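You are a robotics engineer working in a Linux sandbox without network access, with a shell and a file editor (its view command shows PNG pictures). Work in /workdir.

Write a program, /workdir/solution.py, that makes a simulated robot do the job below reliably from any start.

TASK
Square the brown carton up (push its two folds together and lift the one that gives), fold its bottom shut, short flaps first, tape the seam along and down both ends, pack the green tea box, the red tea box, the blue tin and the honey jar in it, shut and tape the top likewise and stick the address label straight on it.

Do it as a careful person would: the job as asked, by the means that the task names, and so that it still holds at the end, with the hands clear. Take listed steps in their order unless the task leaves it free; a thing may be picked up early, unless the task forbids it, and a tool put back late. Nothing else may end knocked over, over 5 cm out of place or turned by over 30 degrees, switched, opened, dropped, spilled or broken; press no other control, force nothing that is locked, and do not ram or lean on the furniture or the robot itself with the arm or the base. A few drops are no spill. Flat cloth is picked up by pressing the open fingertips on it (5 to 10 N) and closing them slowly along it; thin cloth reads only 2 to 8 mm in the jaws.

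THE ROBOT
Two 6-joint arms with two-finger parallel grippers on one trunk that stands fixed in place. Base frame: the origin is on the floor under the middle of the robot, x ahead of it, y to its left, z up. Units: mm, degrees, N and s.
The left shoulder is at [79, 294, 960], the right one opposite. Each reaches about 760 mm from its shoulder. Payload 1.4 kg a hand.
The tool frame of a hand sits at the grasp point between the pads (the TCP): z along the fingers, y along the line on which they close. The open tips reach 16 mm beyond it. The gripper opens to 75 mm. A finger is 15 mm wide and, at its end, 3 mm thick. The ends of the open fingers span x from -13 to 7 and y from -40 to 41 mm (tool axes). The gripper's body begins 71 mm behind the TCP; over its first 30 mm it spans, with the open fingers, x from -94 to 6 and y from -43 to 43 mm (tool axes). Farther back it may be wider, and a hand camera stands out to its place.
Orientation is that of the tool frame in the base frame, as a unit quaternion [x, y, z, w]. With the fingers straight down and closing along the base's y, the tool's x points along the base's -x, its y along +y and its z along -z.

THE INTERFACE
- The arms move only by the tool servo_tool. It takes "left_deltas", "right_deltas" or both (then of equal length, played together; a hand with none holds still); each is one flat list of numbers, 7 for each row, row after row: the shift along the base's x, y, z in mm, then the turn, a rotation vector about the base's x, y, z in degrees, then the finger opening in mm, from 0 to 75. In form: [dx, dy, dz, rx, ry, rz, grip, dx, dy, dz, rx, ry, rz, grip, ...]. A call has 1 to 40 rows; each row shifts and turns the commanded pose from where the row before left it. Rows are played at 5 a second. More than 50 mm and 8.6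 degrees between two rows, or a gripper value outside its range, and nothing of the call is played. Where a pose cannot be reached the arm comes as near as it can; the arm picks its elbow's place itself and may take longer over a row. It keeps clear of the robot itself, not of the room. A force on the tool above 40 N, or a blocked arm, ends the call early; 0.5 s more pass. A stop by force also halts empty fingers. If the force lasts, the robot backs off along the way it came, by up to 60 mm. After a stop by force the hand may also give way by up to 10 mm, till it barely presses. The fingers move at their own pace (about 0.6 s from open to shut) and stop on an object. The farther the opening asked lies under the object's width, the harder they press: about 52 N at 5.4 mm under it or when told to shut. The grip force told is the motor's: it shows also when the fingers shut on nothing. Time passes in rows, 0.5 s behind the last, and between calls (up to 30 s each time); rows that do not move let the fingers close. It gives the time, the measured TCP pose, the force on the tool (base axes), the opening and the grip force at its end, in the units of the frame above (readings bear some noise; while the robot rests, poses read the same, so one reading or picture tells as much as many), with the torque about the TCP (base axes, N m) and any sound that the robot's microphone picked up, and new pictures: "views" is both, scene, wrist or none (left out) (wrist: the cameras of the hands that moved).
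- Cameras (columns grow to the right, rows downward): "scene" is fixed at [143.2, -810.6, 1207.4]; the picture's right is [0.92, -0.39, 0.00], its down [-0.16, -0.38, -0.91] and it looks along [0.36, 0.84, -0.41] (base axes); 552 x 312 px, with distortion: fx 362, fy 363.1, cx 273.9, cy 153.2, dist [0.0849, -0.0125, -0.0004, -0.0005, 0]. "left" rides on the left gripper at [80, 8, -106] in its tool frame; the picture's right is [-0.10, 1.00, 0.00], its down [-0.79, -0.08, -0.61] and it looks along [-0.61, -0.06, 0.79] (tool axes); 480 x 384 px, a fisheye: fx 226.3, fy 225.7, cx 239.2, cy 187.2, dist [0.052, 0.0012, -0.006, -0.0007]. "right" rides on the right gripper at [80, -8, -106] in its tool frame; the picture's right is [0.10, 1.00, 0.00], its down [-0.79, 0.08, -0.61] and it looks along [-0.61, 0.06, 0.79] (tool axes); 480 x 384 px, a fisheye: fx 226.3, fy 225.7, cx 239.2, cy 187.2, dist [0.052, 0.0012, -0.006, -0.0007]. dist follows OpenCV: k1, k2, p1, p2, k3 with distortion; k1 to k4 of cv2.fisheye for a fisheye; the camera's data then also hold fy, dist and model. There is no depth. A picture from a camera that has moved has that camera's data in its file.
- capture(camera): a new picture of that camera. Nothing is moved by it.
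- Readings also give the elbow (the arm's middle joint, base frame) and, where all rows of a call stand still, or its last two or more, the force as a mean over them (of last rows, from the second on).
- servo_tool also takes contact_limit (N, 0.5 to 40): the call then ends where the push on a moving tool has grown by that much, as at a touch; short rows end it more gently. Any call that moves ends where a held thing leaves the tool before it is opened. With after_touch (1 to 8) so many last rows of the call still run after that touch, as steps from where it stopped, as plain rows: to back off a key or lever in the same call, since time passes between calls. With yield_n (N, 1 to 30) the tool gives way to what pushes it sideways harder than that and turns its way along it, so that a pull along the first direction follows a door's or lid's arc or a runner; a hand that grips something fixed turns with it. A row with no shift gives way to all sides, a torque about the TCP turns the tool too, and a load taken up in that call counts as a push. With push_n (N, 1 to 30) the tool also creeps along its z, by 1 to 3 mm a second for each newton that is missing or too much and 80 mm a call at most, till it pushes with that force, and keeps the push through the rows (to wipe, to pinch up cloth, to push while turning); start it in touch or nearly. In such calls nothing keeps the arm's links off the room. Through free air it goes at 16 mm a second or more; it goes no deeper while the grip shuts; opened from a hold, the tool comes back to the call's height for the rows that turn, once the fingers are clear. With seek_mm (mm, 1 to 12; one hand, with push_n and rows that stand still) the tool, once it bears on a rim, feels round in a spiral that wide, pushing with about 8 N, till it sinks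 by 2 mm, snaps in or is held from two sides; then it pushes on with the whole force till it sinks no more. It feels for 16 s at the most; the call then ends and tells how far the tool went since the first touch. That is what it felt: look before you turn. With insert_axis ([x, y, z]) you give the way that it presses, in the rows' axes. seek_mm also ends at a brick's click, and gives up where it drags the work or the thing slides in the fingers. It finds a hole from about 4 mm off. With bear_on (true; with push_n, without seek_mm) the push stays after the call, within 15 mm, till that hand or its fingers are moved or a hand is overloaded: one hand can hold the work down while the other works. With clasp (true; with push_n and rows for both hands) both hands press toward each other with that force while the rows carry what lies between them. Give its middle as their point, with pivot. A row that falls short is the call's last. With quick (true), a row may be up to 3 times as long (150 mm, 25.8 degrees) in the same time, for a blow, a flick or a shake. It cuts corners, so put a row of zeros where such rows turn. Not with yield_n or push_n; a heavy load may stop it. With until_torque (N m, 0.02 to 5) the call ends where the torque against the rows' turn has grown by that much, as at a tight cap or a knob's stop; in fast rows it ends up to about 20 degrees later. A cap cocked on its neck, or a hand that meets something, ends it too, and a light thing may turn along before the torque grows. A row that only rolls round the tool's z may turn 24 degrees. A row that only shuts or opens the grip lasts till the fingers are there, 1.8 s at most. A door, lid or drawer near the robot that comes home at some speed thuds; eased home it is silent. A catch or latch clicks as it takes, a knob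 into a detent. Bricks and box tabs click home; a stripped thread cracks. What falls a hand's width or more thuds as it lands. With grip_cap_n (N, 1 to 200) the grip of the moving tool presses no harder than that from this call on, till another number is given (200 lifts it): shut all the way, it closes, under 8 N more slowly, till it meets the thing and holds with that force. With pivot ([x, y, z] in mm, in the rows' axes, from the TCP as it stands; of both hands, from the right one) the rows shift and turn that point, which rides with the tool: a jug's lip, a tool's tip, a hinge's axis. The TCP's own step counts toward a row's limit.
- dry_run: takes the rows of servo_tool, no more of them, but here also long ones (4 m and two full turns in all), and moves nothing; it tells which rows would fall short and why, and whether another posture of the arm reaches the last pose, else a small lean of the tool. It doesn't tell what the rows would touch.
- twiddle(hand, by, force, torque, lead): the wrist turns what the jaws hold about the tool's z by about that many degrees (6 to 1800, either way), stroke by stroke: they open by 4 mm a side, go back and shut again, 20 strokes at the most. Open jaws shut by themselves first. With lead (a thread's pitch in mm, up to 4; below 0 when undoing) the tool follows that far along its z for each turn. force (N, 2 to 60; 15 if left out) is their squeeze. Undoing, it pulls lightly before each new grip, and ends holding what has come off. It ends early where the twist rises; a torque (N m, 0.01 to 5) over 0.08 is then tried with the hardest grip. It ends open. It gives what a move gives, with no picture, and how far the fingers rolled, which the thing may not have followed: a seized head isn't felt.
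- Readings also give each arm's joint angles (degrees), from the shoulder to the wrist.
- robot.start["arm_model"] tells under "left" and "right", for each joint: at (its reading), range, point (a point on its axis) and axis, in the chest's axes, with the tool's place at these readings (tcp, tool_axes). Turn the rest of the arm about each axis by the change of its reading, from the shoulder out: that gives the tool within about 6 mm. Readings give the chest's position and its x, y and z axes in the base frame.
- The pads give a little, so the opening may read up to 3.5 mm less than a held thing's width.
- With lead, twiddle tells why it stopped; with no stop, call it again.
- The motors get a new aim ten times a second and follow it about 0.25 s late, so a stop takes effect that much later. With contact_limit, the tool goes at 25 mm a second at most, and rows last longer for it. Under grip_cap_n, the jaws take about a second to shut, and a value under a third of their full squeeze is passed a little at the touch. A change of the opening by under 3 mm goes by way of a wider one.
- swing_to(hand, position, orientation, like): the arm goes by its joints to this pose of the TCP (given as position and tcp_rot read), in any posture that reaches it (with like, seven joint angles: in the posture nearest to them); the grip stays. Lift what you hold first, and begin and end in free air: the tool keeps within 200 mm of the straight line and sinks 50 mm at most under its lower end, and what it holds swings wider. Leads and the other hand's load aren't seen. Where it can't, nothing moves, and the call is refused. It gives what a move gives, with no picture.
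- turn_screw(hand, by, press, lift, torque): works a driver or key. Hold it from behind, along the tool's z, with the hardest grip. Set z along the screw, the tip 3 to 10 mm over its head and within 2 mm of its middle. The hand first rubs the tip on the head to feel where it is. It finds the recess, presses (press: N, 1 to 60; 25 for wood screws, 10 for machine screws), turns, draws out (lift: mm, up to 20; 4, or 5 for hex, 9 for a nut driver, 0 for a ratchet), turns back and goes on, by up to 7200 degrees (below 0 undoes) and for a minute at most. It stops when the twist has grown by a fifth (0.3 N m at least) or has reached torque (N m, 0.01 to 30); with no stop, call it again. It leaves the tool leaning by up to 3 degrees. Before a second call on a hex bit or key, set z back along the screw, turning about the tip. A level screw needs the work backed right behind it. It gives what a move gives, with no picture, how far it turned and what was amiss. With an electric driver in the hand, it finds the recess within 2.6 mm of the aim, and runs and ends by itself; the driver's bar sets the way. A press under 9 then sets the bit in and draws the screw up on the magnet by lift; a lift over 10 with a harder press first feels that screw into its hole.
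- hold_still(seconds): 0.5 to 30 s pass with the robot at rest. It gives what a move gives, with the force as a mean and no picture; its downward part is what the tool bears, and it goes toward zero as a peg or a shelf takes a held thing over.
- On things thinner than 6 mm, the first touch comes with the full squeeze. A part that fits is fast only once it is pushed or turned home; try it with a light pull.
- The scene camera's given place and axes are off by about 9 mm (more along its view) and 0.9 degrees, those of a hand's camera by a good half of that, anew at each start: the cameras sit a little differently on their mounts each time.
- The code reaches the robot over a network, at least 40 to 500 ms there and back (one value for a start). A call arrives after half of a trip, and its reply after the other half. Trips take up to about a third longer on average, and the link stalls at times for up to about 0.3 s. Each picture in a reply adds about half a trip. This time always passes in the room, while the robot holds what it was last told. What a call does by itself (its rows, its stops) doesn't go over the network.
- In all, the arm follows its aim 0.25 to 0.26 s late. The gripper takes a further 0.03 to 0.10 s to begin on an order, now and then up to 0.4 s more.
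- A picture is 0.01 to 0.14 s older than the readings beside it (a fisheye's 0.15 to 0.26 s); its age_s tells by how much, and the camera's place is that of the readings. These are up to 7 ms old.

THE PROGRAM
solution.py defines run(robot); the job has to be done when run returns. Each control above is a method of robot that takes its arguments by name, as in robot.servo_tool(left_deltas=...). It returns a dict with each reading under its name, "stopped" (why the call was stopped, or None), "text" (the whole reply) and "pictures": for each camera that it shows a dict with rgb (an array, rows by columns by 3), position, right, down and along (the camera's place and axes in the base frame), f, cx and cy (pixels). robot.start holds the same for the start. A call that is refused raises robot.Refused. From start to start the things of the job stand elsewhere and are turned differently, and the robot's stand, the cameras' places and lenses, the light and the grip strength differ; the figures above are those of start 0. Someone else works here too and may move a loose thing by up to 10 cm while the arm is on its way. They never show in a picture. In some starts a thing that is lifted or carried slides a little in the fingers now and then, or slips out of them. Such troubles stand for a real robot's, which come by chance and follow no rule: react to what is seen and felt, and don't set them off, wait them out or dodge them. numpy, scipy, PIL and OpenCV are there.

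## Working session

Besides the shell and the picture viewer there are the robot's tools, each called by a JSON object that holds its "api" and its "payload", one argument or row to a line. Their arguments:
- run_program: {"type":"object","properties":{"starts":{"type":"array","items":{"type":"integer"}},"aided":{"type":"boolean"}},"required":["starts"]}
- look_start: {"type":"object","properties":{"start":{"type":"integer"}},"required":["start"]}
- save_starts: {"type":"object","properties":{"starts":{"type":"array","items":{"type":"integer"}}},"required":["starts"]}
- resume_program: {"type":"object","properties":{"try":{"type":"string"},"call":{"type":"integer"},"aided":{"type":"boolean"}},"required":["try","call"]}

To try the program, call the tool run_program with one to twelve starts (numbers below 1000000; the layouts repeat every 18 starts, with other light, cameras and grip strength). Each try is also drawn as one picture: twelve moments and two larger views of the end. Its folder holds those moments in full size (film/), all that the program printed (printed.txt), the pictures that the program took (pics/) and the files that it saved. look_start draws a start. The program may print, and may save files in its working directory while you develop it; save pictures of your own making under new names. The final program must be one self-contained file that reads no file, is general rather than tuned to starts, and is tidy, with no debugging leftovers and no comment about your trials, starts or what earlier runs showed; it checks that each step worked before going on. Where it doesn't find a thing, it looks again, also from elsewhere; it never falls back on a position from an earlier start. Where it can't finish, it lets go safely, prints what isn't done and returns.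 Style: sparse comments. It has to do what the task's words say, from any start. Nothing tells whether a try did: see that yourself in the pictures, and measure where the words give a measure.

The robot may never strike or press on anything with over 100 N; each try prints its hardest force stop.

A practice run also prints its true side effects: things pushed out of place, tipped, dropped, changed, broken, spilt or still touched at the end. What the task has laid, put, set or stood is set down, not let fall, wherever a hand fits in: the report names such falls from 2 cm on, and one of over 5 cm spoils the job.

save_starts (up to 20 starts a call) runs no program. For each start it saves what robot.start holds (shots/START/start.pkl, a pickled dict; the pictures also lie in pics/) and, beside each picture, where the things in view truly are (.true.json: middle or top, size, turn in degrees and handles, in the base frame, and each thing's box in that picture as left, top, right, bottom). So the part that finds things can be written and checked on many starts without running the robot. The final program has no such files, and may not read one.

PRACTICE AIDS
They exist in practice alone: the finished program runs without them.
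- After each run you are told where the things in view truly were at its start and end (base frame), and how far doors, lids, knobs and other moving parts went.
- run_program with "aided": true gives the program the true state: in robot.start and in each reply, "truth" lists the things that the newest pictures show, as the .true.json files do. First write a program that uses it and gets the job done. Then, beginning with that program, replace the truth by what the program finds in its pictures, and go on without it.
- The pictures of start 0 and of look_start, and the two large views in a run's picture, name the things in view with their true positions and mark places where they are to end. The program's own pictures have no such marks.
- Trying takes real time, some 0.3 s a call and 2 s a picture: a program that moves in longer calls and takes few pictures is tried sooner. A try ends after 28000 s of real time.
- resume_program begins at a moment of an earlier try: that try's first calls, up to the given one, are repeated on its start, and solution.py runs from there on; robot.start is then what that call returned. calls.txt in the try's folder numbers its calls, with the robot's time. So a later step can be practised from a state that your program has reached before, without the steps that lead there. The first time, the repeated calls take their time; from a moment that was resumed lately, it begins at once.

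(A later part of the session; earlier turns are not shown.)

```bash
cd /workdir && cat src/cam.py src/find.py
```

```text
CARD_RGB = np.array([160.0, 127.0, 89.0])
COLOURS = {  # hue, its half range, least and most saturation, least and most brightness
    TEAL: (180, 60, 0.025, 0.3, 45, 210),
    CARD: (-57, 13, 0.27, 0.56, 28, 300),
    GREEN: (-135, 27, 0.13, 2.0, 20, 300),
    RED: (-8, 22, 0.22, 2.0, 30, 300),
    GOLD: (-84, 19, 0.2, 2.0, 85, 300),
    BLUE: (125, 28, 0.17, 2.0, 12, 150),
    WHITE: (0, 999, -1.0, 0.17, 165, 300),
    DARK: (0, 999, -1.0, 0.12, 1, 88),
    TAPE: (-63, 14, 0.55, 2.0, 35, 300),
}


def likeness(rgb, colour):
    hue, half, pale, deep, dim, bright = COLOURS[colour]
    r, g, b = np.moveaxis(np.log(rgb + 10.0), -1, 0)
    tint, depth, light = heading([r - g, b - g]), np.hypot(r - g, b - g), np.log(rgb.max(-1) + 1.0)
    inside = np.min([(half - np.abs(wrap(tint - hue))) / 8.0, (depth - pale) / 0.05, (deep - depth) / 0.05,
                     (light - np.log(dim)) / 0.25, (np.log(bright) - light) / 0.25], 0)
    glare = 0.6 * (rgb.min(-1) > 190) * (colour in (GREEN, RED, GOLD))
    return np.maximum(np.clip(0.5 + inside, 0, 1), glare).astype(np.float32)


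def sample(image, px):
    flat = px.reshape(-1, px.shape[-2], 2).astype(np.float32)
    found = [cv2.remap(image, flat[k:k + 30000], None, cv2.INTER_LINEAR) for k in range(0, len(flat), 30000)]
    return np.concatenate(found).reshape(px.shape[:-1] + image.shape[2:])


class View:
    """A picture from a hand's fisheye; clear marks where it shows something other than the robot."""

    def __init__(self, pic, arm, q, balls, radii):
        self.arm, self.q = arm, q
        self.raw = cv2.GaussianBlur(np.asarray(pic['rgb'], np.float32), (0, 0), 0.6)
        self.f = np.array([pic['f'], pic['fy']], float)
        self.c = np.array([pic['cx'], pic['cy']], float)
        self.k = np.r_[pic['dist'][::-1], 1.0]
        R = Rot.from_matrix(np.column_stack([pic['right'], pic['down'], pic['along']])).as_matrix()
        self.lens = inv(chain(arm.hand, q)[0]) @ pose(pic['position'], R)
        self.T = self.place()
        rows, columns = self.raw.shape[:2]
        px = np.stack(np.meshgrid(np.arange(1.5, columns, 4), np.arange(1.5, rows, 4)), -1)
        way = balls - self.T[:3, 3]
        far = np.linalg.norm(way, axis=1)
        seen = far > radii + 45.0
        hidden = (self.rays(px) @ way[seen].T > np.sqrt(far[seen] ** 2 - (radii[seen] + 7.0) ** 2)).any(-1)
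        clear = ~hidden & (np.linalg.norm(px - self.c, axis=-1) < 1.08 * self.f[0]) & (px[..., 1] < 0.72 * rows)
        clear = cv2.erode(clear.astype(np.float32), None, borderValue=0)
        self.clear = cv2.resize(clear, (columns, rows), interpolation=cv2.INTER_NEAREST)

    def place(self):
        return self.arm.tool(self.q) @ self.lens @ self.arm.mount

    @property
    def rgb(self):
        return self.raw * self.arm.gain

    def project(self, P):
        p = at(inv(self.T), P)
        r = np.hypot(p[..., 0], p[..., 1]) + 1e-9
        a = np.minimum(np.arctan2(r, p[..., 2]), 1.6)
        return p[..., :2] * (a * np.polyval(self.k, a * a) / r)[..., None] * self.f + self.c

    def rays(self, px):
        d = (px - self.c) / self.f
        a = bent = np.linalg.norm(d, axis=-1, keepdims=True) + 1e-9
        for _ in range(6):
            a = bent / np.polyval(self.k, a * a)
        return np.concatenate([d / bent * np.sin(a), np.cos(a)], -1) @ self.T[:3, :3].T

    def rims(self, parts, others, inset):
        """Unhidden points on the rims of the faces turned to the camera, with the directions out of and along
        the rim, their parts and colours, and whether the same colour lies behind them."""
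        eye, found = self.T[:3, 3], [np.zeros((0, 11))]
        for k, (T, prism) in enumerate(parts):
            facing = unit(at(inv(T), eye) - prism.corners.mean(0))[2]
            if prism.colour is not None and abs(facing) > 0.2:
                P = at(T, prism.rim + Z * (prism.high if facing > 0 else prism.low))
                out = prism.out @ T[:3, :3].T
                found.append(np.column_stack([P, out, np.cross(T[:3, 2], out), np.full((len(P), 2), (k, prism.colour))]))
        P, out, along, tags = np.split(np.vstack(found), [3, 6, 9], 1)
        part, colour = tags.T.astype(int)
        rays = P + np.array([0.0, -inset, inset])[:, None, None] * out - eye
        far = np.linalg.norm(rays, axis=-1)
        depth = np.array([prism.cast(at(inv(T), eye), rays / far[..., None] @ T[:3, :3]) for T, prism in [*parts, *others]])
        met = np.array([prism.colour for _, prism in [*parts, *others]])[depth.argmin(0)]
        behind, own = depth.min(0) - far, depth.argmin(0) == part
        alike = np.isfinite(behind[2]) & (met[2] == colour) & ~own[2]
        keep = (behind[0] > -1.5) & own[1] & (behind[2] > np.where(alike, 8.0, -12.0))
        return [a[keep] for a in (P, out, along, part, colour, alike)]

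    def edges(self, parts, others, reach):
        """For rim points of the parts, the edge that the picture shows within reach pixels."""
        rims = self.rims(parts, others, 3.0)
        shown = sample(self.clear, self.project(rims[0])) > 0.9 if len(rims[0]) else []
        P, out, along, part, colour, alike = [a[shown] for a in rims]
        px = self.project(P)
        normal = (self.project(P + along) - px)[:, ::-1] * [1, -1]
        normal *= np.sign(((self.project(P + out) - px) * normal).sum(1))[:, None] / (np.hypot(*normal.T)[:, None] + 1e-9)
        if not len(P):
            return P, px, normal, part, np.zeros(0, bool)
        s = np.arange(-reach - 4.0, reach + 4.1, 0.5)
        rgb = sample(self.rgb, px[:, None] + s[:, None] * normal[:, None])
        slope = gaussian_filter1d(rgb, 1.6, axis=1, order=1)
        slope = np.linalg.norm(slope - 0.6 * slope.mean(-1, keepdims=True), axis=-1)
        like = np.zeros(slope.shape)
        for c in np.unique(colour):
            like[colour == c] = gaussian_filter1d(likeness(rgb[colour == c], c), 2.0, axis=1)
        score = np.sqrt(slope) * np.roll(like, 5, 1) * (1.0 - np.where(alike, 0.2, 0.8)[:, None] * np.roll(like, -6, 1))
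        score *= (slope >= np.roll(slope, 1, 1)) & (slope > np.roll(slope, -1, 1)) & (np.abs(s) <= reach)
        i, k = np.arange(len(P)), (score * (1.0 - 0.5 * (s / reach) ** 2)).argmax(1).clip(1, len(s) - 2)
        a, b, c = slope[i, k - 1], slope[i, k], slope[i, k + 1]
        off = s[k] + 0.25 * np.clip((a - c) / (a - 2 * b + c - 1e-6), -1, 1)
        return P, px + off[:, None] * normal, normal, part, (score[i, k] > 0.6) & (b > 1.8)


def motions(frames, count, step=0.05):
    """How frames move in the base frame with each of count numbers."""
    back = inv(frames(np.zeros(count)))
    return np.array([(frames(step * e) @ back - np.eye(4))[..., :3, :] / step for e in np.eye(count)])


def fit(views, things, spreads, others=(), reaches=(12, 7, 4, 2.5), arms=()):
    """Lays the things' edges on those in the pictures, trimming the named arms too.

    Returns for each thing the share and the number of its rim points in sight that then lie on an edge.
    """
    owners = [*things, *arms]
    spreads = [np.array(s, float) for s in spreads] + [DOUBT] * len(arms)
    free = [np.flatnonzero(s) for s in spreads]
    ends = np.cumsum([0] + [len(f) for f in free])
    means = [t.state.copy() for t in things] + [USUAL] * len(arms)
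    x = np.concatenate([((o.state - m)[f] / s[f]) for o, m, s, f in zip(owners, means, spreads, free)])
    hiding = [part for thing in others for part in thing.parts()]

    def nudged(n, d=0.0):
        state = means[n].copy()
        state[free[n]] += (x[ends[n]:ends[n + 1]] + d) * spreads[n][free[n]]
        owners[n].state = state
        return owners[n]

    for reach in reaches:
        moves = [motions(lambda d: np.array([T for T, _ in nudged(n, d).parts()]), len(free[n]), 0.01) for n in range(len(things))]
        lists = [nudged(n).parts() for n in range(len(things))]
        first = np.cumsum([0] + [len(parts) for parts in lists])
        rows, misses, whose, good = [], [], [], []
        for view in views:
            P, found, normal, part, ok = view.edges(sum(lists, []), hiding, reach)
            px = view.project(P)
            slope = ((view.project(P + np.eye(3)[:, None]) - px) * normal).sum(-1).T
            P = np.column_stack([P, np.ones(len(P))])
            J, owner = np.zeros((len(P), len(x))), np.searchsorted(first, part, 'right') - 1
            for n, move in enumerate(moves):
                m = owner == n
                J[m, ends[n]:ends[n + 1]] = np.einsum('pa,jpab,pb->pj', slope[m], move[:, part[m] - first[n]], P[m])
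            if view.arm in arms:
                n = owners.index(view.arm)
                move = motions(lambda d: nudged(n, d) and view.place(), len(free[n]), 0.01)
                J[:, ends[n]:ends[n + 1]] = -np.einsum('pa,jab,pb->pj', slope, move, P)
                nudged(n)
            rows.append(J), misses.append(((px - found) * normal).sum(1)), whose.append(owner), good.append(ok)
        J, miss, whose, good = map(np.concatenate, (rows, misses, whose, good))
        step = np.zeros(len(x))
        for scale in np.geomspace(reach, 0.25 * reach, 6):
            weight = good / (1.0 + ((miss + J @ step) / scale) ** 2) / (1.0 + 0.25 * reach) ** 2
            step = -np.linalg.solve((J.T * weight) @ J + np.eye(len(x)), (J.T * weight) @ miss + x)
        x += step
        for n in range(len(owners)):
            nudged(n)
        for view in views:
            view.T = view.place()
    close = good & (np.abs(miss + J @ step) < 1.6)
    fit.last = (J, miss + J @ step, good, x, np.concatenate([np.full(len(r), k) for k, r in enumerate(rows)]), whose)
    return [(close[whose == n].sum() / ((whose == n).sum() + 3.0), close[whose == n].sum()) for n in range(len(things))]


def search(views, thing, xs, ys, turns, inset, taken):
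    """Shifts and turns the thing to where its colours best fill its outline, and tells how well they do."""
    shifts = grid(xs, ys, [0.0], turns)
    centre, parts = thing.state[:3], thing.parts()
    R = turn(Z, shifts[:, 3])
    total, count = np.zeros(len(shifts)), np.zeros(len(shifts))
    for view in views:
        P, out, _, _, colour, alike = view.rims(parts, (), inset)
        P, out, colour = [a[~alike][::1 + (~alike).sum() // 50] for a in (P, out, colour)]
        for c in np.unique(colour):
            probes = np.vstack([P[colour == c] + s * inset * out[colour == c] for s in (-1, 1)]) - centre
            image = np.dstack([cv2.GaussianBlur(likeness(view.rgb, c), (0, 0), 1.5), view.clear])
            seen = sample(image, view.project(probes @ np.swapaxes(R, 1, 2) + (centre + shifts[:, :3])[:, None]))
            inner, outer = np.split(seen, 2, 1)
            weight = inner[..., 1] * outer[..., 1] / len(P)
            total += (weight * inner[..., 0] * (1.0 - 0.8 * outer[..., 0])).sum(1)
            count += weight.sum(1)
    score = total / (count + 0.25 + 0.05 * len(views))
    for spot in taken:
        score *= np.linalg.norm(centre[:2] + shifts[:, :2] - spot, axis=1) > 40.0
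    thing.state = thing.state + np.pad(shifts[score.argmax()], (0, len(thing.state) - 4))
    return score.max()


PARK = np.array([-25.0, 5.0, 85.0, 75.0, 90.0, 0.0])
UNSEEN = [STAND, MAST, box(np.eye(4), [0, -2000, 0], [2000, 2000, 830]),
          box(pose([500, -280, TABLE], turn(Y, 36)), [0, -330, 0], [100, 330, 340])]
OVERVIEW = {'left': [(600, 30), (600, 230), (450, 340), (310, 230), (330, 30)], 'right': [(470, -620), (620, -300), (400, -200)]}
GAUGING = {  # postures that tell the joints' errors apart while the middle of the table is in view
    'left': [(49, 40, 68, 71, 77, -85), (46, 43, 75, 44, 47, -98), (26, 38, 124, -51, 16, -101), (19, 25, 146, -69, 22, -100),
             (23, -12, 139, -10, 47, -68), (50, 2, 132, -17, 84, 7), (20, 25, 142, -53, 42, 96), (52, 14, 126, -25, 71, 84),
             (48, 61, 41, 58, 84, 44), (10, 50, 69, 74, 53, 14)],
    'right': [(37, 49, 73, 79, 139, 11), (35, 45, 63, 78, 97, 53), (36, 10, 132, 2, 134, 99), (51, 5, 145, -2, 147, -9),
              (41, 4, 141, 35, 118, -101), (-18, 47, 58, 78, 60, -88), (-32, -3, 140, 9, 30, -97), (-49, 28, 124, 66, 25, -33),
              (-26, -23, 121, 70, 32, 3), (-37, 39, 90, 80, 67, -20)]}
WHERE = {  # the hand that sees it best, the middle and half range of x, y and heading, and the search's grain
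    'carton': ('right', (430, -240, -90), (230, 230, 45), 20),
    'leaflet': ('right', (630, -260, -90), (190, 230, 20), 16),
    'tape gun': ('right', (510, -570, 10), (270, 230, 60), 11),
    'label feeder': ('left', (590, 90, -90), (280, 280, 50), 14),
    'green tea box': ('left', (480, 120, 0), (320, 330, 90), 13),
    'red tea box': ('left', (480, 120, 0), (320, 330, 90), 13),
    'blue tin': ('left', (480, 120, 0), (320, 330, 0), 5),
    'honey jar': ('left', (480, 120, 0), (320, 330, 0), 5),
}


def slack(thing):
    return [15.0, 15.0, 0.0, 6.0 * (thing.name not in GOODS[2:])]


def balance(views, carton):
    """Sets each camera's gains by the colour of the flat carton."""
    P = at(carton.T, grid(range(-140, 141, 20), [4], range(-80, 81, 20)))
    for arm in {view.arm for view in views}:
        rgb = np.vstack([sample(v.raw, v.project(P))[sample(v.clear, v.project(P)) > 0.9] for v in views if v.arm is arm])
        if len(rgb) > 30:
            arm.gain = np.float32(CARD_RGB / np.median(rgb, 0))


def shown(views, P, colour):
    """How much each point looks like the colour in the views that have it."""
    like = seen = 0.0
    for view in views:
        px = view.project(P)
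        like = like + sample(view.clear, px) * likeness(sample(view.rgb, px), colour)
        seen = seen + sample(view.clear, px)
    return like / (seen + 0.01)


class Finder(Rig):
    """Keeps track of the things on the table."""

    def __init__(self, robot):
        super().__init__(robot)
        self.things, self.edge = {}, None

    @property
    def carton(self):
        return self.things['carton']

    def others(self, *names):
        return [thing for name, thing in self.things.items() if name not in names]

    def boxes(self, *without):
        if self.edge is None:
            return UNSEEN
        return [STAND, MAST] + [TOP] * ('table' not in without) + [b for thing in self.others(*without) for b in thing.boxes()]

    def park(self, *hands):
        for h in hands:
            if np.abs(self.aim[h] - PARK).max() > 0.1:
                self.travel(h, PARK)

    def view(self, h):
        shapes = [self.shape(hand) for hand in HANDS]
        return View(self.now['pictures'][h], self.arm[h], self.q[h], *map(np.concatenate, zip(*shapes)))

    def look(self, h, target, distance=280.0, towards=Z):
        self.travel(h, self.vantage(h, target, distance, towards), views='wrist', rest=2)
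        return self.view(h)

    def locate(self, views, thing, ranges, grain):
        """Searches round where the thing is thought to be, coarsely and then finely."""
        size = max(np.linalg.norm(at(T, prism.corners)[:, :2] - thing.state[:2], axis=1).max() for T, prism in thing.parts())
        steps = np.array([grain, grain, np.degrees(1.5 * grain / size)])
        taken = [t.state[:2] for t in self.others(thing.name) if t.name in GOODS and thing.name in GOODS]
        for fineness in (1.0, 0.4):
            tried = [np.linspace(-r, r, 1 + 2 * int(np.ceil(r / s / fineness))) for r, s in zip(ranges, steps)]
            score = search(views, thing, *tried, max(4.0, 0.8 * fineness * grain), taken)
            ranges = np.minimum(ranges, 1.6 * steps)
        return score

    def find(self, name, views):
        """Searches the thing's whole part of the table, with more pictures from other sides if need be."""
        h, (x, y, yaw), ranges, grain = WHERE[name]
        views = [view for view in views if view.arm.hand == h or name in ('carton', 'leaflet')]
        for side in (None, -0.5 * X + 0.4 * Y, -0.5 * X - 0.4 * Y):
            if side is not None:
                self.park(other(h))
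                views = [self.look(h, [*spot, TABLE], 330.0, Z + side) for spot in OVERVIEW[h]]
            thing = Carton(x, y, yaw) if name == 'carton' else Thing(name, [x, y, TABLE, yaw])
            if views and self.locate(views, thing, ranges, grain) > (0.38 if name in GOODS else 0.24):
                self.things[name] = thing
                return thing
        raise Failed(f'the {name} is not to be seen')

    def match(self, views, guesses, spread, enough):
        """The first of the guesses that can be fitted to the pictures, near where it stands or else farther off."""
        name, tried = guesses[0].name, []
        grain, turns = (WHERE[name][3], WHERE[name][2][2]) if name in WHERE else (12, 45)
        for ranges in (None, (30, 30, min(turns, 10)), (120, 120, turns)):
            for guess in guesses:
                thing = guess.changed(guess.state)
                if ranges:
                    self.locate(views, thing, ranges, grain)
                share, count = fit(views, [thing], [spread], self.others(name), (14, 9, 6, 4, 2.5))[0]
                tried.append((share * (count >= 7), thing))
                if tried[-1][0] > enough + 0.2:
                    return thing
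        share, thing = max(tried, key=lambda t: t[0])
        return thing if share > enough else None

    def review(self, guesses, hands, spread=None, enough=0.4, distance=230.0):
        """Looks at a thing again, from elsewhere if need be, and notes how it stands now."""
        name, centre = guesses[0].name, guesses[0].state[:3]
        for wider, side in ((1.0, -0.2 * X), (1.4, -0.6 * X), (1.4, 0.3 * X)):
            views = []
            for h in sorted(hands, key=lambda h: np.linalg.norm(self.tool(h)[:3, 3] - centre)):
                for lean in ([0.9 * SIDE[h]] if len(hands) > 1 else [0.4, -0.2]):
                    views.append(self.look(h, centre, wider * distance, Z + side + lean * Y))
            thing = self.match(views, guesses, spread or slack(guesses[0]), enough)
            if thing:
                self.things[name] = thing
                return thing
        raise Failed(f'the {name} is not where it should be')

    def unmoved(self, h, name, enough=0.4):
        """Looks from where the hand hovers, notes the thing's place and tells whether that is much as before."""
        before = self.things[name]
        self.jaws(h, self.grip[h], views='wrist')
        thing = self.match([self.view(h)], [before], slack(before), enough)
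        if thing and np.abs(thing.state - before.state).max() < 8.0:
            self.things[name] = thing
            return True
        self.review([thing or before], [h], enough=enough)
        return False

    def survey(self):
        """Finds everything, and gauges both arms on it."""
        high, views, arms = [self.view(h) for h in HANDS], [], list(self.arm.values())
        for h in HANDS:
            self.park(other(h))
            high += [self.look(h, [*spot, TABLE], 330.0) for spot in OVERVIEW[h]]
            for q in GAUGING[h]:
                self.travel(h, np.array(q, float), views='wrist', rest=2, step=40.0)
                views.append(self.view(h))
        views += high
        carton = self.find('carton', high)
        for used, reaches in ((high, (25, 18, 12, 8)), (views, (20, 14, 9, 6, 4))):
            balance(views, carton)
            fit(used, [carton], [slack(carton)], (), reaches, arms)
        balance(views, carton)
        for name in list(WHERE)[1:]:
            self.find(name, high)
        things, leaflet = self.others('leaflet'), self.things['leaflet']
        if fit(views, things, [slack(t) for t in things], [leaflet], (7, 4, 2.5, 2.5), arms)[0][0] < 0.6:
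            raise Failed('the pictures of the carton do not agree')
        fit(views, [leaflet], [slack(leaflet)], things, (10, 6, 4))
        xs = np.arange(100.0, 520.0, 4.0)
        teal = shown(high, grid(xs, range(-500, 201, 10), [TABLE]), TEAL).reshape(len(xs), -1).mean(1)
        self.edge = xs[np.argmin(np.cumsum(teal - 0.4 * teal.max()))]
```

```bash
cd /workdir && cat src/carton.py src/tape.py
```

```text
def tips(attitudes, point=TIP):
    return pose(R=np.array(attitudes)) @ pose(-np.asarray(point, float))


def lifted(T, height):
    return pose(height * Z) @ T


END = {'left': LEFT, 'right': RIGHT}
PINS = tips([axes([0.35, sd(tilt), -cd(tilt)], -X) for tilt in range(28, 41, 2)])
HOOKS = tips([axes([-sd(28), lean, -cd(28)], -Y) for lean in (0, -0.15, 0.15, -0.3, 0.3)], TIP - 39 * Y)
FORKS = {h: tips([turn(X, roll) @ axes(s * X, Y) @ turn(Y, lean) for roll in range(0, 360, 15) for lean in range(-50, 41, 5)])
         for h, s in SIDE.items()}
PINCHES = {s: pose(R=np.array([turn(Y, s * lean) @ axes(-Z, c * X) for lean in range(0, 115, 5) for c in (1, -1)])) for s in (1, -1)}
STRIP = np.array([22.0, -125.0, 4.0])
FOOT = grid((-85, 85), (-55, 55), [0])
BENCH = np.array([400.0, -170.0, -54.0])


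def ground(carton):
    """Frame on the table under the middle of the lying carton's front wall."""
    return pose([*at(carton.T, carton.wall(FRONT)[:3, 3])[:2], TABLE], turn(Z, carton.state[3]))


def on_fold(skew):
    """Where the hooked fingertip is as the right fold rises, and its force, in the ground frame."""
    risen = min(1.0, skew / 30.0)
    out, up = np.array([cd(skew), 0, sd(skew)]), np.array([-sd(skew), 0, cd(skew)])
    return pose([110, -102, 5 * risen - 2] + (150 - 10 * risen) * out - 4 * risen * up), 2.5 * risen * up - 5 * (1 - risen) * X


def on_flap(carton, k, angle, off=0.0, aside=0.0):
    """A frame with the carton's axes on the outside of a short flap, and the way into the flap."""
    H = carton.T @ carton.hinge(k, angle)
    return pose(at(H, [0, 4.5 + off, 59]) + aside * carton.T[:3, 1], carton.T[:3, :3]), -H[:3, 1]


class Folder(Finder):
    """Squares, moves and folds the carton."""

    def inspect(self, *guesses, flaps=3.0):
        spread = [12.0, 12.0, 2.0, 5.0, 4.0] + [flaps] * 4 + [2.0] * 4
        return self.review(guesses or [self.carton], HANDS, spread, 0.45, 320.0)

    def spot(self, wish, shapes, foot, probes=(), sway=(120.0, 120.0, 25.0), front=0.0):
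        """An x, y and heading near those wished that leaves the shapes clear, the foot on the table and the
        probes of (hand, tool pose, opening) within reach; all are given for x, y and heading 0."""
        P = np.vstack([at(T, prism.rim[::2]) for shape in shapes for T, prism in shape.parts()])
        boxes, best = self.boxes(shapes[0].name, 'table'), wish
        for scale in (1.2, 0.3, 0.08):
            tried = best + grid(*[np.linspace(-scale, scale, n) for n in (9, 9, 7)]) * sway
            M = pose(tried * [1, 1, 0], turn(Z, tried[:, 2]))
            put = lambda points: points @ np.swapaxes(M[:, :3, :3], 1, 2) + M[:, None, :3, 3]
            cost = (((tried - wish) / sway) ** 2).sum(1) + squeeze((put(foot)[..., 0].min(1) - max(self.edge, front)) / 20.0)
            cost += sum(squeeze(gaps(put(P), [b]).min(1) / 15.0) for b in boxes)
            for h, T, grip in probes:
                q, margin = self.arm[h].solve(M @ T)
                cost += strain(margin) + squeeze(self.arm[h].clearance(q, grip, boxes[1:]))
            best = tried[cost.argmin()]
        return best

    def clasp(self, stages, frame, force, choices, grips, liking):
        """Plans pressing the carton between both hands through the stages; gives the cost and the deed."""
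        stances = {}
        for h in HANDS:
            marks = [(frame(h, c, 0.0), SIDE[h] * force * c.T[:3, 0], c.boxes() + [TOP]) for c in stages]
            stances[h] = self.stance(h, marks, grips[h], choices[h], lambda R: liking(h, R), swing=not grips[h],
                                     without=('carton', 'table'))

        def aims(h, k, off=0.0, push=0.0):
            return stances[h](frame(h, stages[k], off), SIDE[h] * push * stages[k].T[:3, 0], k / last)

        def deed():
            for h in HANDS:
                stances[h].approach(aims(h, 0, 20.0), aims(h, 0, 9.0))
            self.move(6.0, **{h: [aims(h, 0), aims(h, 0, push=force)] for h in HANDS})
            self.move(10.0, **{h: [aims(h, k, push=force) for k in range(1, len(stages))] for h in HANDS})
            self.move(6.0, **{h: [aims(h, last, off) for off in (0.0, 9.0, 22.0)] for h in HANDS})
            self.things['carton'] = stages[-1]
            self.inspect(stages[-1], stages[0])

        last = len(stages) - 1
        return sum(s.cost for s in stances.values()), deed

    def stages(self, place, lift):
        stages = [self.carton.placed(*p) for p in np.linspace(self.carton.place, place, 5)[[0, *range(5), 4]]]
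        for stage in stages[1:-1]:
            stage.state[2] += lift
        return stages

    def slides(self, place):
        """Ways of sliding the flat carton by its two folds."""
        for v in (-100, -50, 0, 50):
            def frame(h, carton, off, v=v):
                return ground(carton) @ pose([75 - SIDE[h] * (189 + min(off, 9.0)), v, 2 * max(off, 9.0) - 19])
            yield self.clasp(self.stages(place, 0.0), frame, 3.0, dict.fromkeys(HANDS, POINTING), dict.fromkeys(HANDS, 0),
                             lambda h, R: 3 * (1 + R[:, 2, 2]) + 0.5 * np.abs(R[:, 0, 0]) + abs(v) / 500)

    def carries(self, place):
        """Ways of carrying the carton by its end walls; to roll it, one hand's spread fingers turn it."""
        rolled = abs(place[3] - self.carton.roll) > 1.0
        stages = self.stages(place, 18.0 if rolled else 10.0)
        up = 25.0 * np.sign(stages[0].T[2, 2] + stages[-1].T[2, 2])
        for driver in HANDS if rolled else [None]:
            def frame(h, carton, off, driver=driver):
                T = carton.T @ pose([-SIDE[h] * (116.5 + off), 0, up])
                return T if h == driver else pose(T[:3, 3], turn(Z, carton.state[3]))
            yield self.clasp(stages, frame, 8.0 if rolled else 5.0, {h: FORKS[h] if h == driver else POINTING for h in HANDS},
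                             {h: 40 * (h == driver) for h in HANDS}, lambda h, R: 1 - SIDE[h] * R[:, 0, 2])

    def make_room(self):
        """Slides the flat carton to where it can be opened."""
        carton = self.carton
        flat = carton.placed(0, 0, 0, 90.0)
        F = ground(flat)
        probes = [('left', F @ pose(STRIP) @ PINS[2], 0), ('right', F @ pose(8 * X) @ on_fold(0)[0] @ HOOKS[0], 75)]
        shapes = [flat, flat.sheared(60), flat.sheared(128)]
        goal = self.spot(carton.place[:3], shapes, at(F, [STRIP]), probes, front=270.0)
        if np.abs((goal - carton.place[:3]) * [1, 1, 3]).max() > 10.0:
            min(self.slides([*goal, 90.0]), key=lambda plan: plan[0])[1]()

    def erect(self, height):
        """Holds the lower layer at its left, pushes the right fold toward it, lifts that and leans the walls over."""
        carton = self.carton
        F, first = ground(carton), carton.state[SKEW] * (carton.state[SKEW] > 8.0)
        R, strip = F[:3, :3], F @ pose(STRIP)
        swept = lambda skew: carton.sheared(skew).boxes() + [TOP]
        pin = self.stance('left', [(strip @ pose(-8 * Y), -8 * Z, swept(a)) for a in (30, 45, 60, 90)], 0, PINS,
                          lambda R: -R[:, 1, 2], without=('carton', 'table'))
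        hook = self.stance('right', [(F @ pose(8 * X) @ on_fold(a)[0], -2 * R[:, 0], []) for a in (0, 30, 60, 90, 135)], 75, HOOKS,
                           lambda R: np.abs(R[:, 1, 2]), without=('carton', 'table'))
        arc = lambda a, force=None: hook(F @ on_fold(a)[0], R @ (on_fold(a)[1] if force is None else force))
        pin.approach(pin(strip @ pose([0, -11, 25])), pin(strip @ pose([0, -10, height])))
        self.move(3.0, left=[pin(strip @ pose([0, 2, height])), pin(strip @ pose([0, 6, -3]))])
        self.move(5.0, left=pin(strip @ pose([0, 5, 0]), -8 * Z))
        outside = F @ pose(11 * X) @ on_fold(first)[0]
        hook.approach(hook(outside, back=35.0), hook(outside, back=8.0))
        self.move(5.0, right=[hook(outside), arc(first)])
        reached = first
        for skew in [a for a in (0, 15, 30, 50, 70, 95, 118) if a >= first]:
            self.move(8.0, right=[arc(a) for a in np.linspace(reached, skew, 6)[1:]])
            reached = skew
            self.show('arc %d %s %s' % (skew, hook.lag(F @ on_fold(skew)[0]) @ R, pin.lag(strip) @ R), [])
            if np.linalg.norm(hook.lag(F @ on_fold(skew)[0])) > 40.0:
                break
        else:
            self.move(5.0, right=arc(reached, [-1.5, 0, -4]))
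            self.withdraw('left')
            self.move(4.0, right=[arc(a, [-1, 0, -4]) for a in range(120, 151, 5)])
            self.wait(16.0)
            self.show('held', ['right'], K=F)
            self.move(6.0, right=[arc(a, np.array([-1, 0, -4]) * max(0, a - 110) / 30) for a in range(140, 79, -10)])
        self.withdraw(*HANDS if reached < 118 else ['right'])
        self.things['carton'] = carton.sheared(90.0)
        self.inspect(*[carton.sheared(a) for a in sorted((2.1, 12, 25, 40, 55, 72, 90), key=lambda a: abs(a - 0.75 * reached))])

    def square(self):
        for height in (5.0, 5.0, 7.0, 3.0, 5.0):
            if self.carton.state[SKEW] < 8.0:
                self.make_room()
            self.erect(height)
            if self.carton.state[SKEW] > 83.0:
                return
        raise Failed('the carton does not stay square')

    def bench(self, carton, low=False):
        """Where the carton is to stand: in line with the left arm, but turned from the stand for low work near it."""
        wish = goal = BENCH
        for _ in range(2):
            goal = self.spot(wish, [carton.placed(0, 0, 0, carton.roll)], FOOT, sway=(80.0, 60.0, 8.0))
            wish = [*BENCH[:2], heading(goal[:2] - [60, 300]) - 0.3 * low * max(0.0, BENCH[0] - goal[0])]
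        return goal

    def roll(self, by):
        """Rolls the carton a quarter turn about its length, as far toward its bench as is easy."""
        before, roll = self.carton.place[:3], self.carton.roll + by
        shapes = [self.carton.placed(0, 0, 0, a) for a in (roll, roll - by / 2)]
        bench, plans = self.bench(shapes[0]), []
        for share in (1.0, 0.5, 0.0):
            goal = self.spot(before + share * (bench - before), shapes, FOOT)
            plans += [(cost + 1.5 * (1 - share), deed) for cost, deed in self.carries([*goal, roll])]
        min(plans, key=lambda plan: plan[0])[1]()
        if self.carton.roll != roll:
            raise Failed('the carton did not roll over')

    def align(self, low=False):
        for _ in range(3):
            goal = self.bench(self.carton, low)
            if np.abs((goal - self.carton.place[:3]) * [1, 1, 3]).max() < 14.0:
                break
            next(self.carries([*goal, 0.0]))[1]()

    def fold_ends(self):
        """Folds both short flaps in at once; they spring back half way."""
        carton, stances, rivals = self.carton, {}, None
        angle = lambda h, t: carton.state[5 + END[h]] * (1 - t) + 95.0 * t
        for h in HANDS[::-1]:
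            marks = [(T, 3.7 * way, carton.folded({END[g]: angle(g, t) for g in HANDS}).boxes())
                     for t in np.linspace(0, 1, 5) for T, way in [on_flap(carton, END[h], angle(h, t))]]
            stances[h] = self.stance(h, marks, 0, liking=lambda R: 1 + SIDE[h] * R[:, 0, 0], rivals=rivals, swing=True)
            rivals = stances[h].shapes(marks)

        def aims(h, t, force=0.0, off=0.0):
            T, way = on_flap(carton, END[h], angle(h, t), off)
            return stances[h](T, force * way, t)

        for h in HANDS:
            stances[h].approach(aims(h, 0, off=20.0), aims(h, 0, off=8.0))
        force = dict.fromkeys(HANDS, 2.2)
        for t in [*np.linspace(0.08, 1, 8), 1]:
            self.move(8.0, **{h: aims(h, t, force[h]) for h in HANDS})
            force = {h: np.clip(force[h] + stances[h].lack(*on_flap(carton, END[h], angle(h, t))), 0, 8) for h in HANDS}
        self.show('ends %s' % np.array(list(force.values())))
        if max(force.values()) > 7.9:
            raise Failed('a short flap does not fold')
        self.move(10.0, **{h: [aims(h, t, force[h] * max(0, 2.5 * t - 1.5)) for t in np.linspace(1, 0.5, 6)]
                           + [aims(h, 0.5, off=20.0)] for h in HANDS})
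        self.things['carton'] = carton.folded({LEFT: 55.0, RIGHT: 55.0})

    def tuck(self, k, last, aside=0.0, swept=()):
        """Presses a short flap far in with the right hand and stays there; gives the way back."""
        carton, first = self.carton, 48.0

        def press(angle, force, off=0.0):
            T, way = on_flap(carton, k, angle, off, aside)
            return T, force * (0.6 * way - Z) / (0.6 - way[2])

        marks = [(*press(a, 3.5), [*carton.folded({k: a}).boxes(), *swept]) for a in np.linspace(first, last, 5)]
        marks[0] = (*press(first, 0.0, 15.0), marks[0][2])
        stance = self.stance('right', marks, 0, liking=lambda R: 1 + R[:, 2, 2], swing=True)
        aims = lambda angle, *how: stance(*press(angle, *how), (angle - first) / (last - first))
        stance.approach(aims(first, 0, 15.0), aims(first, 0, 8.0))
        self.move(8.0, right=[aims(a, min(4.3, 0.5 + (a - first) / 12)) for a in np.linspace(first, last, 10)])
        self.show('deep', ['right'])
        self.things['carton'] = carton.folded({k: 88.0})
        return [aims(a, max(0, a + 40 - last) / 13, 3.0) for a in np.linspace(last, 85, 6)] + [aims(75, 0, 25.0)]

    def twist(self, k):
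        """Pinches a long flap at its left end and creases it, so that it stays half shut."""
        carton, end = self.carton, 1 if k == FRONT else -1
        frame = lambda angle: carton.T @ carton.hinge(k, angle) @ pose([102 * end, 0, 65])
        rest, plans = [b for i, b in enumerate(carton.boxes()) if i != k], []
        for last in (78, 70, 63):
            angles = np.linspace(carton.state[5 + k], last, 13)
            marks = [(frame(a), -5 * Z, rest) for a in angles[::3]]
            plans.append((self.stance('left', marks, 3, PINCHES[end], rivals=[self.shape('right')]), angles, last))
        stance, angles, last = min(plans, key=lambda plan: plan[0].cost - plan[2] / 20)
        stance.grip = 36.0
        stance.approach(stance(frame(angles[0]), back=45.0))
        self.move(10.0, left=stance(frame(angles[0])))
        held = self.jaws('left', 0.0) > 1.0
        if held:
            self.move(8.0, left=[stance(frame(a), -5 * Z) for a in angles])
            self.wait(8.0)
            self.show('twist %.1f %s' % (self.now['left_opening'], stance.lag(frame(last))), [])
            held = np.linalg.norm(stance.lag(frame(last))) < 25.0
            self.move(8.0, left=[stance(frame(last * (0.6 + 0.08 * force)), -force * Z) for force in (4.5, 3, 1.5, 0)])
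            self.things['carton'] = carton.folded({k: 0.58 * last})
        self.jaws('left', 24.0)
        self.withdraw('left', back=45.0)
        if not held:
            raise Failed('a long flap does not fold')

    def shut(self):
        self.fold_ends()
        self.park('left')
        away = self.tuck(LEFT, 150.0)
        self.wait(9.0)
        self.move(10.0, right=away)
        away = self.tuck(RIGHT, 108.0, 22.0, [self.carton.folded({FRONT: a}).boxes()[FRONT] for a in (25, 50, 78)])
        self.twist(FRONT)
        self.move(10.0, right=away)
        self.park('right')
        self.twist(BACK)
        self.inspect(self.carton.folded({RIGHT: 88.0}), flaps=8.0)


AXIS = 29.0
ROLLER = np.array([141.5, -50.5, AXIS])
HANDLE = pose([-48, -17.5, AXIS], axes([sd(20), 0, -cd(20)], X))
GUN = np.array([(x, -17.5, AXIS, 20) for x in (-135, -100, -65)] + [(110, -25, AXIS, 26)]
               + [(36 + 30 * cd(a), 8 + 30 * sd(a), AXIS, 30) for a in range(0, 360, 60)]
               + [(*ROLLER[:2], z, 12) for z in (12, 44)])
FLATS = tips([turn(Y, lean) @ axes(-Z, c * X) for lean in range(-60, 61, 5) for c in (1, -1)])
SEAM = np.array([  # the roller's way round the carton: x, z, its course, the gun's lean and the force on the card
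    (125.5, -2, 90, 0, 4), (125.5, 14, 90, 0, 4), (125.5, 30, 90, 0, 4), (125.5, 44, 90, 0, 2), (122, 57, 120, 0, 1.5),
    (114, 65, 150, 0, 2), (102, 67, 180, 0, 4), (88, 66, 180, 0, 8), (66, 66, 180, 0, 8), (44, 66, 180, 0, 8),
    (20, 66, 180, -8, 7), (-10, 66, 180, -18, 7), (-40, 66, 180, -30, 7), (-65, 66, 180, -40, 7), (-85, 66, 180, -45, 6),
    (-98, 66, 180, -50, 3), (-108, 66, 180, -50, 1.5), (-118, 61, 220, -50, 1.2), (-124, 52, 255, -50, 1.2),
    (-125.5, 38, 270, -50, 2.5), (-125.5, 17, 270, -50, 3.5), (-125.5, -5, 270, -50, 3.5)])
HANDOVER = 10


def on_seam(carton, x, z, course, lean, force):
    """The roller's frame, the way it goes and its force on the card."""
    R = carton.T[:3, :3] @ turn(Y, -course)
    return carton.T @ pose([x, 0, z], axes(-Y, -Z) @ turn(Z, -lean)), R[:, 0], force * R[:, 2]


class Taper(Folder):
    """Tapes the carton's seam."""

    def heard(self, sound):
        return any(line.startswith('heard') and sound in line for line in self.now['text'].split('\n'))

    def on_gun(self, gun):
        """The hand's pose on the handle, turned as far as the wrist needs; the gun follows as the jaws shut."""
        poses = pose(at(gun.T, HANDLE[:3, 3]), turn(Z, np.arange(26.0)) @ gun.T[:3, :3] @ HANDLE[:3, :3])
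        return poses[np.argmin(np.abs(np.maximum(self.arm['right'].solve(poses)[0][:, 5], 113.0) - 113.0))]

    def take_gun(self):
        T = self.on_gun(self.review([self.things['tape gun']], ['right'], enough=0.25))
        self.travel('right', lifted(T, 60.0), 65.0)
        self.settle(right=lifted(T, 36.0))
        self.settle(right=T)
        if abs(self.jaws('right', 0.0) - 22.0) > 5.0:
            raise Failed('the tape gun is not in the hand')
        self.arm['right'].hold(np.column_stack([at(inv(HANDLE), GUN[:, :3]), GUN[:, 3]]), 4.0, at(inv(HANDLE), [15, -5, AXIS]))
        self.move(10.0, right=lifted(T, 80.0))
        del self.things['tape gun']
        self.rest = T
        return Stance(self, 'right', 22.0, 0.0, pose(-ROLLER) @ HANDLE)

    def leave_gun(self):
        T = self.rest
        self.travel('right', lifted(T, 60.0), step=25.0)
        self.settle(right=lifted(T, 25.0))
        self.move(6.0, right=lifted(T, -2.0))
        self.arm['right'].hold()
        self.move(right=T)
        self.jaws('right', 60.0)
        self.move(right=lifted(T, 60.0))
        gun = T @ inv(HANDLE)
        self.things['tape gun'] = Thing('tape gun', [*gun[:2, 3], TABLE, heading(gun[:, 0])])

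    def clamp(self, rivals):
        """Presses both long flaps shut with the left hand's spread fingers."""
        carton = self.carton
        angles = np.linspace(min(carton.state[[5 + BACK, 5 + FRONT]]), 90.0, 5)
        frame = lambda angle, off=0.0: carton.T @ pose([-15, 0, HEIGHT / 2 + BOARD + 60 * cd(angle) + off])
        span = lambda angle: min(75.0, 2 * (76.75 - 60 * sd(angle)))
        marks = [(frame(a, 3.0), -force * Z, carton.folded({BACK: a, FRONT: a}).boxes()) for a, force in zip(angles, np.linspace(2, 10, 5))]
        stance = self.stance('left', marks, span(angles[0]), FLATS, lambda R: 1 + R[:, 2, 2], rivals=[None] * 4 + rivals)
        stance.approach(stance(frame(angles[0], 25.0)), stance(frame(angles[0], 10.0)))
        for angle, (_, force, _) in zip(angles, marks):
            self.move(10.0, span(angle), left=stance(frame(angle), force))
        self.jaws('left', 20.0)
        self.things['carton'] = carton.folded(dict.fromkeys(range(4), 90.0))
        return stance, frame(90.0)

    def steady(self, rivals):
        """Moves the left hand from the seam to beside the tape."""
        carton = self.carton
        plans = [(self.stance('left', [(T, -10 * Z, carton.boxes())] * len(rivals), 0, liking=lambda R: 1 + R[:, 2, 2], rivals=rivals), T)
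                 for T in carton.T @ pose(grid((-50, -15), [52], [HEIGHT / 2 + BOARD + 1]))]
        stance, T = min(plans, key=lambda plan: plan[0].cost)
        self.withdraw('left')
        stance.approach(stance(lifted(T, 20.0)), stance(lifted(T, 8.0)))
        self.move(10.0, left=[stance(T), stance(T, -10 * Z)])
        return stance, T

    def tape(self):
        gun = self.take_gun()
        carton, drag, veer = self.carton, 1.2, 0.0
        along, across = carton.T[:3, 0], carton.T[:3, 1]
        rivals = gun.shapes([on_seam(carton, *row) for row in SEAM])
        stay, spot = self.clamp([rivals[HANDOVER - 1]])

        def run(row, pull):
            T, way, force = on_seam(carton, *row)
            force = force + pull * way + veer * across
            self.move(6.0, right=gun(T, force), left=stay(spot, -10 * Z - 0.6 * (force @ along) * along))
            self.show('%d %d %.1f %s %s' % (row[0], row[1], pull, (gun.lag(T) @ carton.T[:3, :3]).round(), 'r' * self.heard('rip')), [])
            return T, way

        start = lambda off: gun(on_seam(carton, SEAM[0, 0] + off, *SEAM[0, 1:])[0])
        gun.grip = 0.0
        gun.approach(start(35.0), start(15.0))
        run(SEAM[0], 0.0)
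        for k, row in enumerate(SEAM[1:], 1):
            if k == HANDOVER:
                stay, spot = self.steady(rivals[HANDOVER - 1::2])
            T, way = run(row, drag)
            drag = np.clip(drag + 0.7 * gun.lack(T, way), 0.0, 4.0)
            veer = np.clip(veer + 0.5 * gun.lack(T, across), -1.5, 1.5)
        for lean, force in ((-42, 3.5), (-30, 3.5), (-24, 4.5), (-18, 5.5)):
            run([*SEAM[-1, :3], lean, force], 0.5 * drag)
            if self.heard('snap'):
                break
        else:
            raise Failed('the tape is not cut')
        self.move(8.0, right=[gun(on_seam(carton, x, *SEAM[-1, 1:3], lean, 0)[0]) for x in (-132, -165)], left=stay(spot, -10 * Z))
        self.withdraw('left')
        self.park('left')
        self.leave_gun()
        self.inspect()
```

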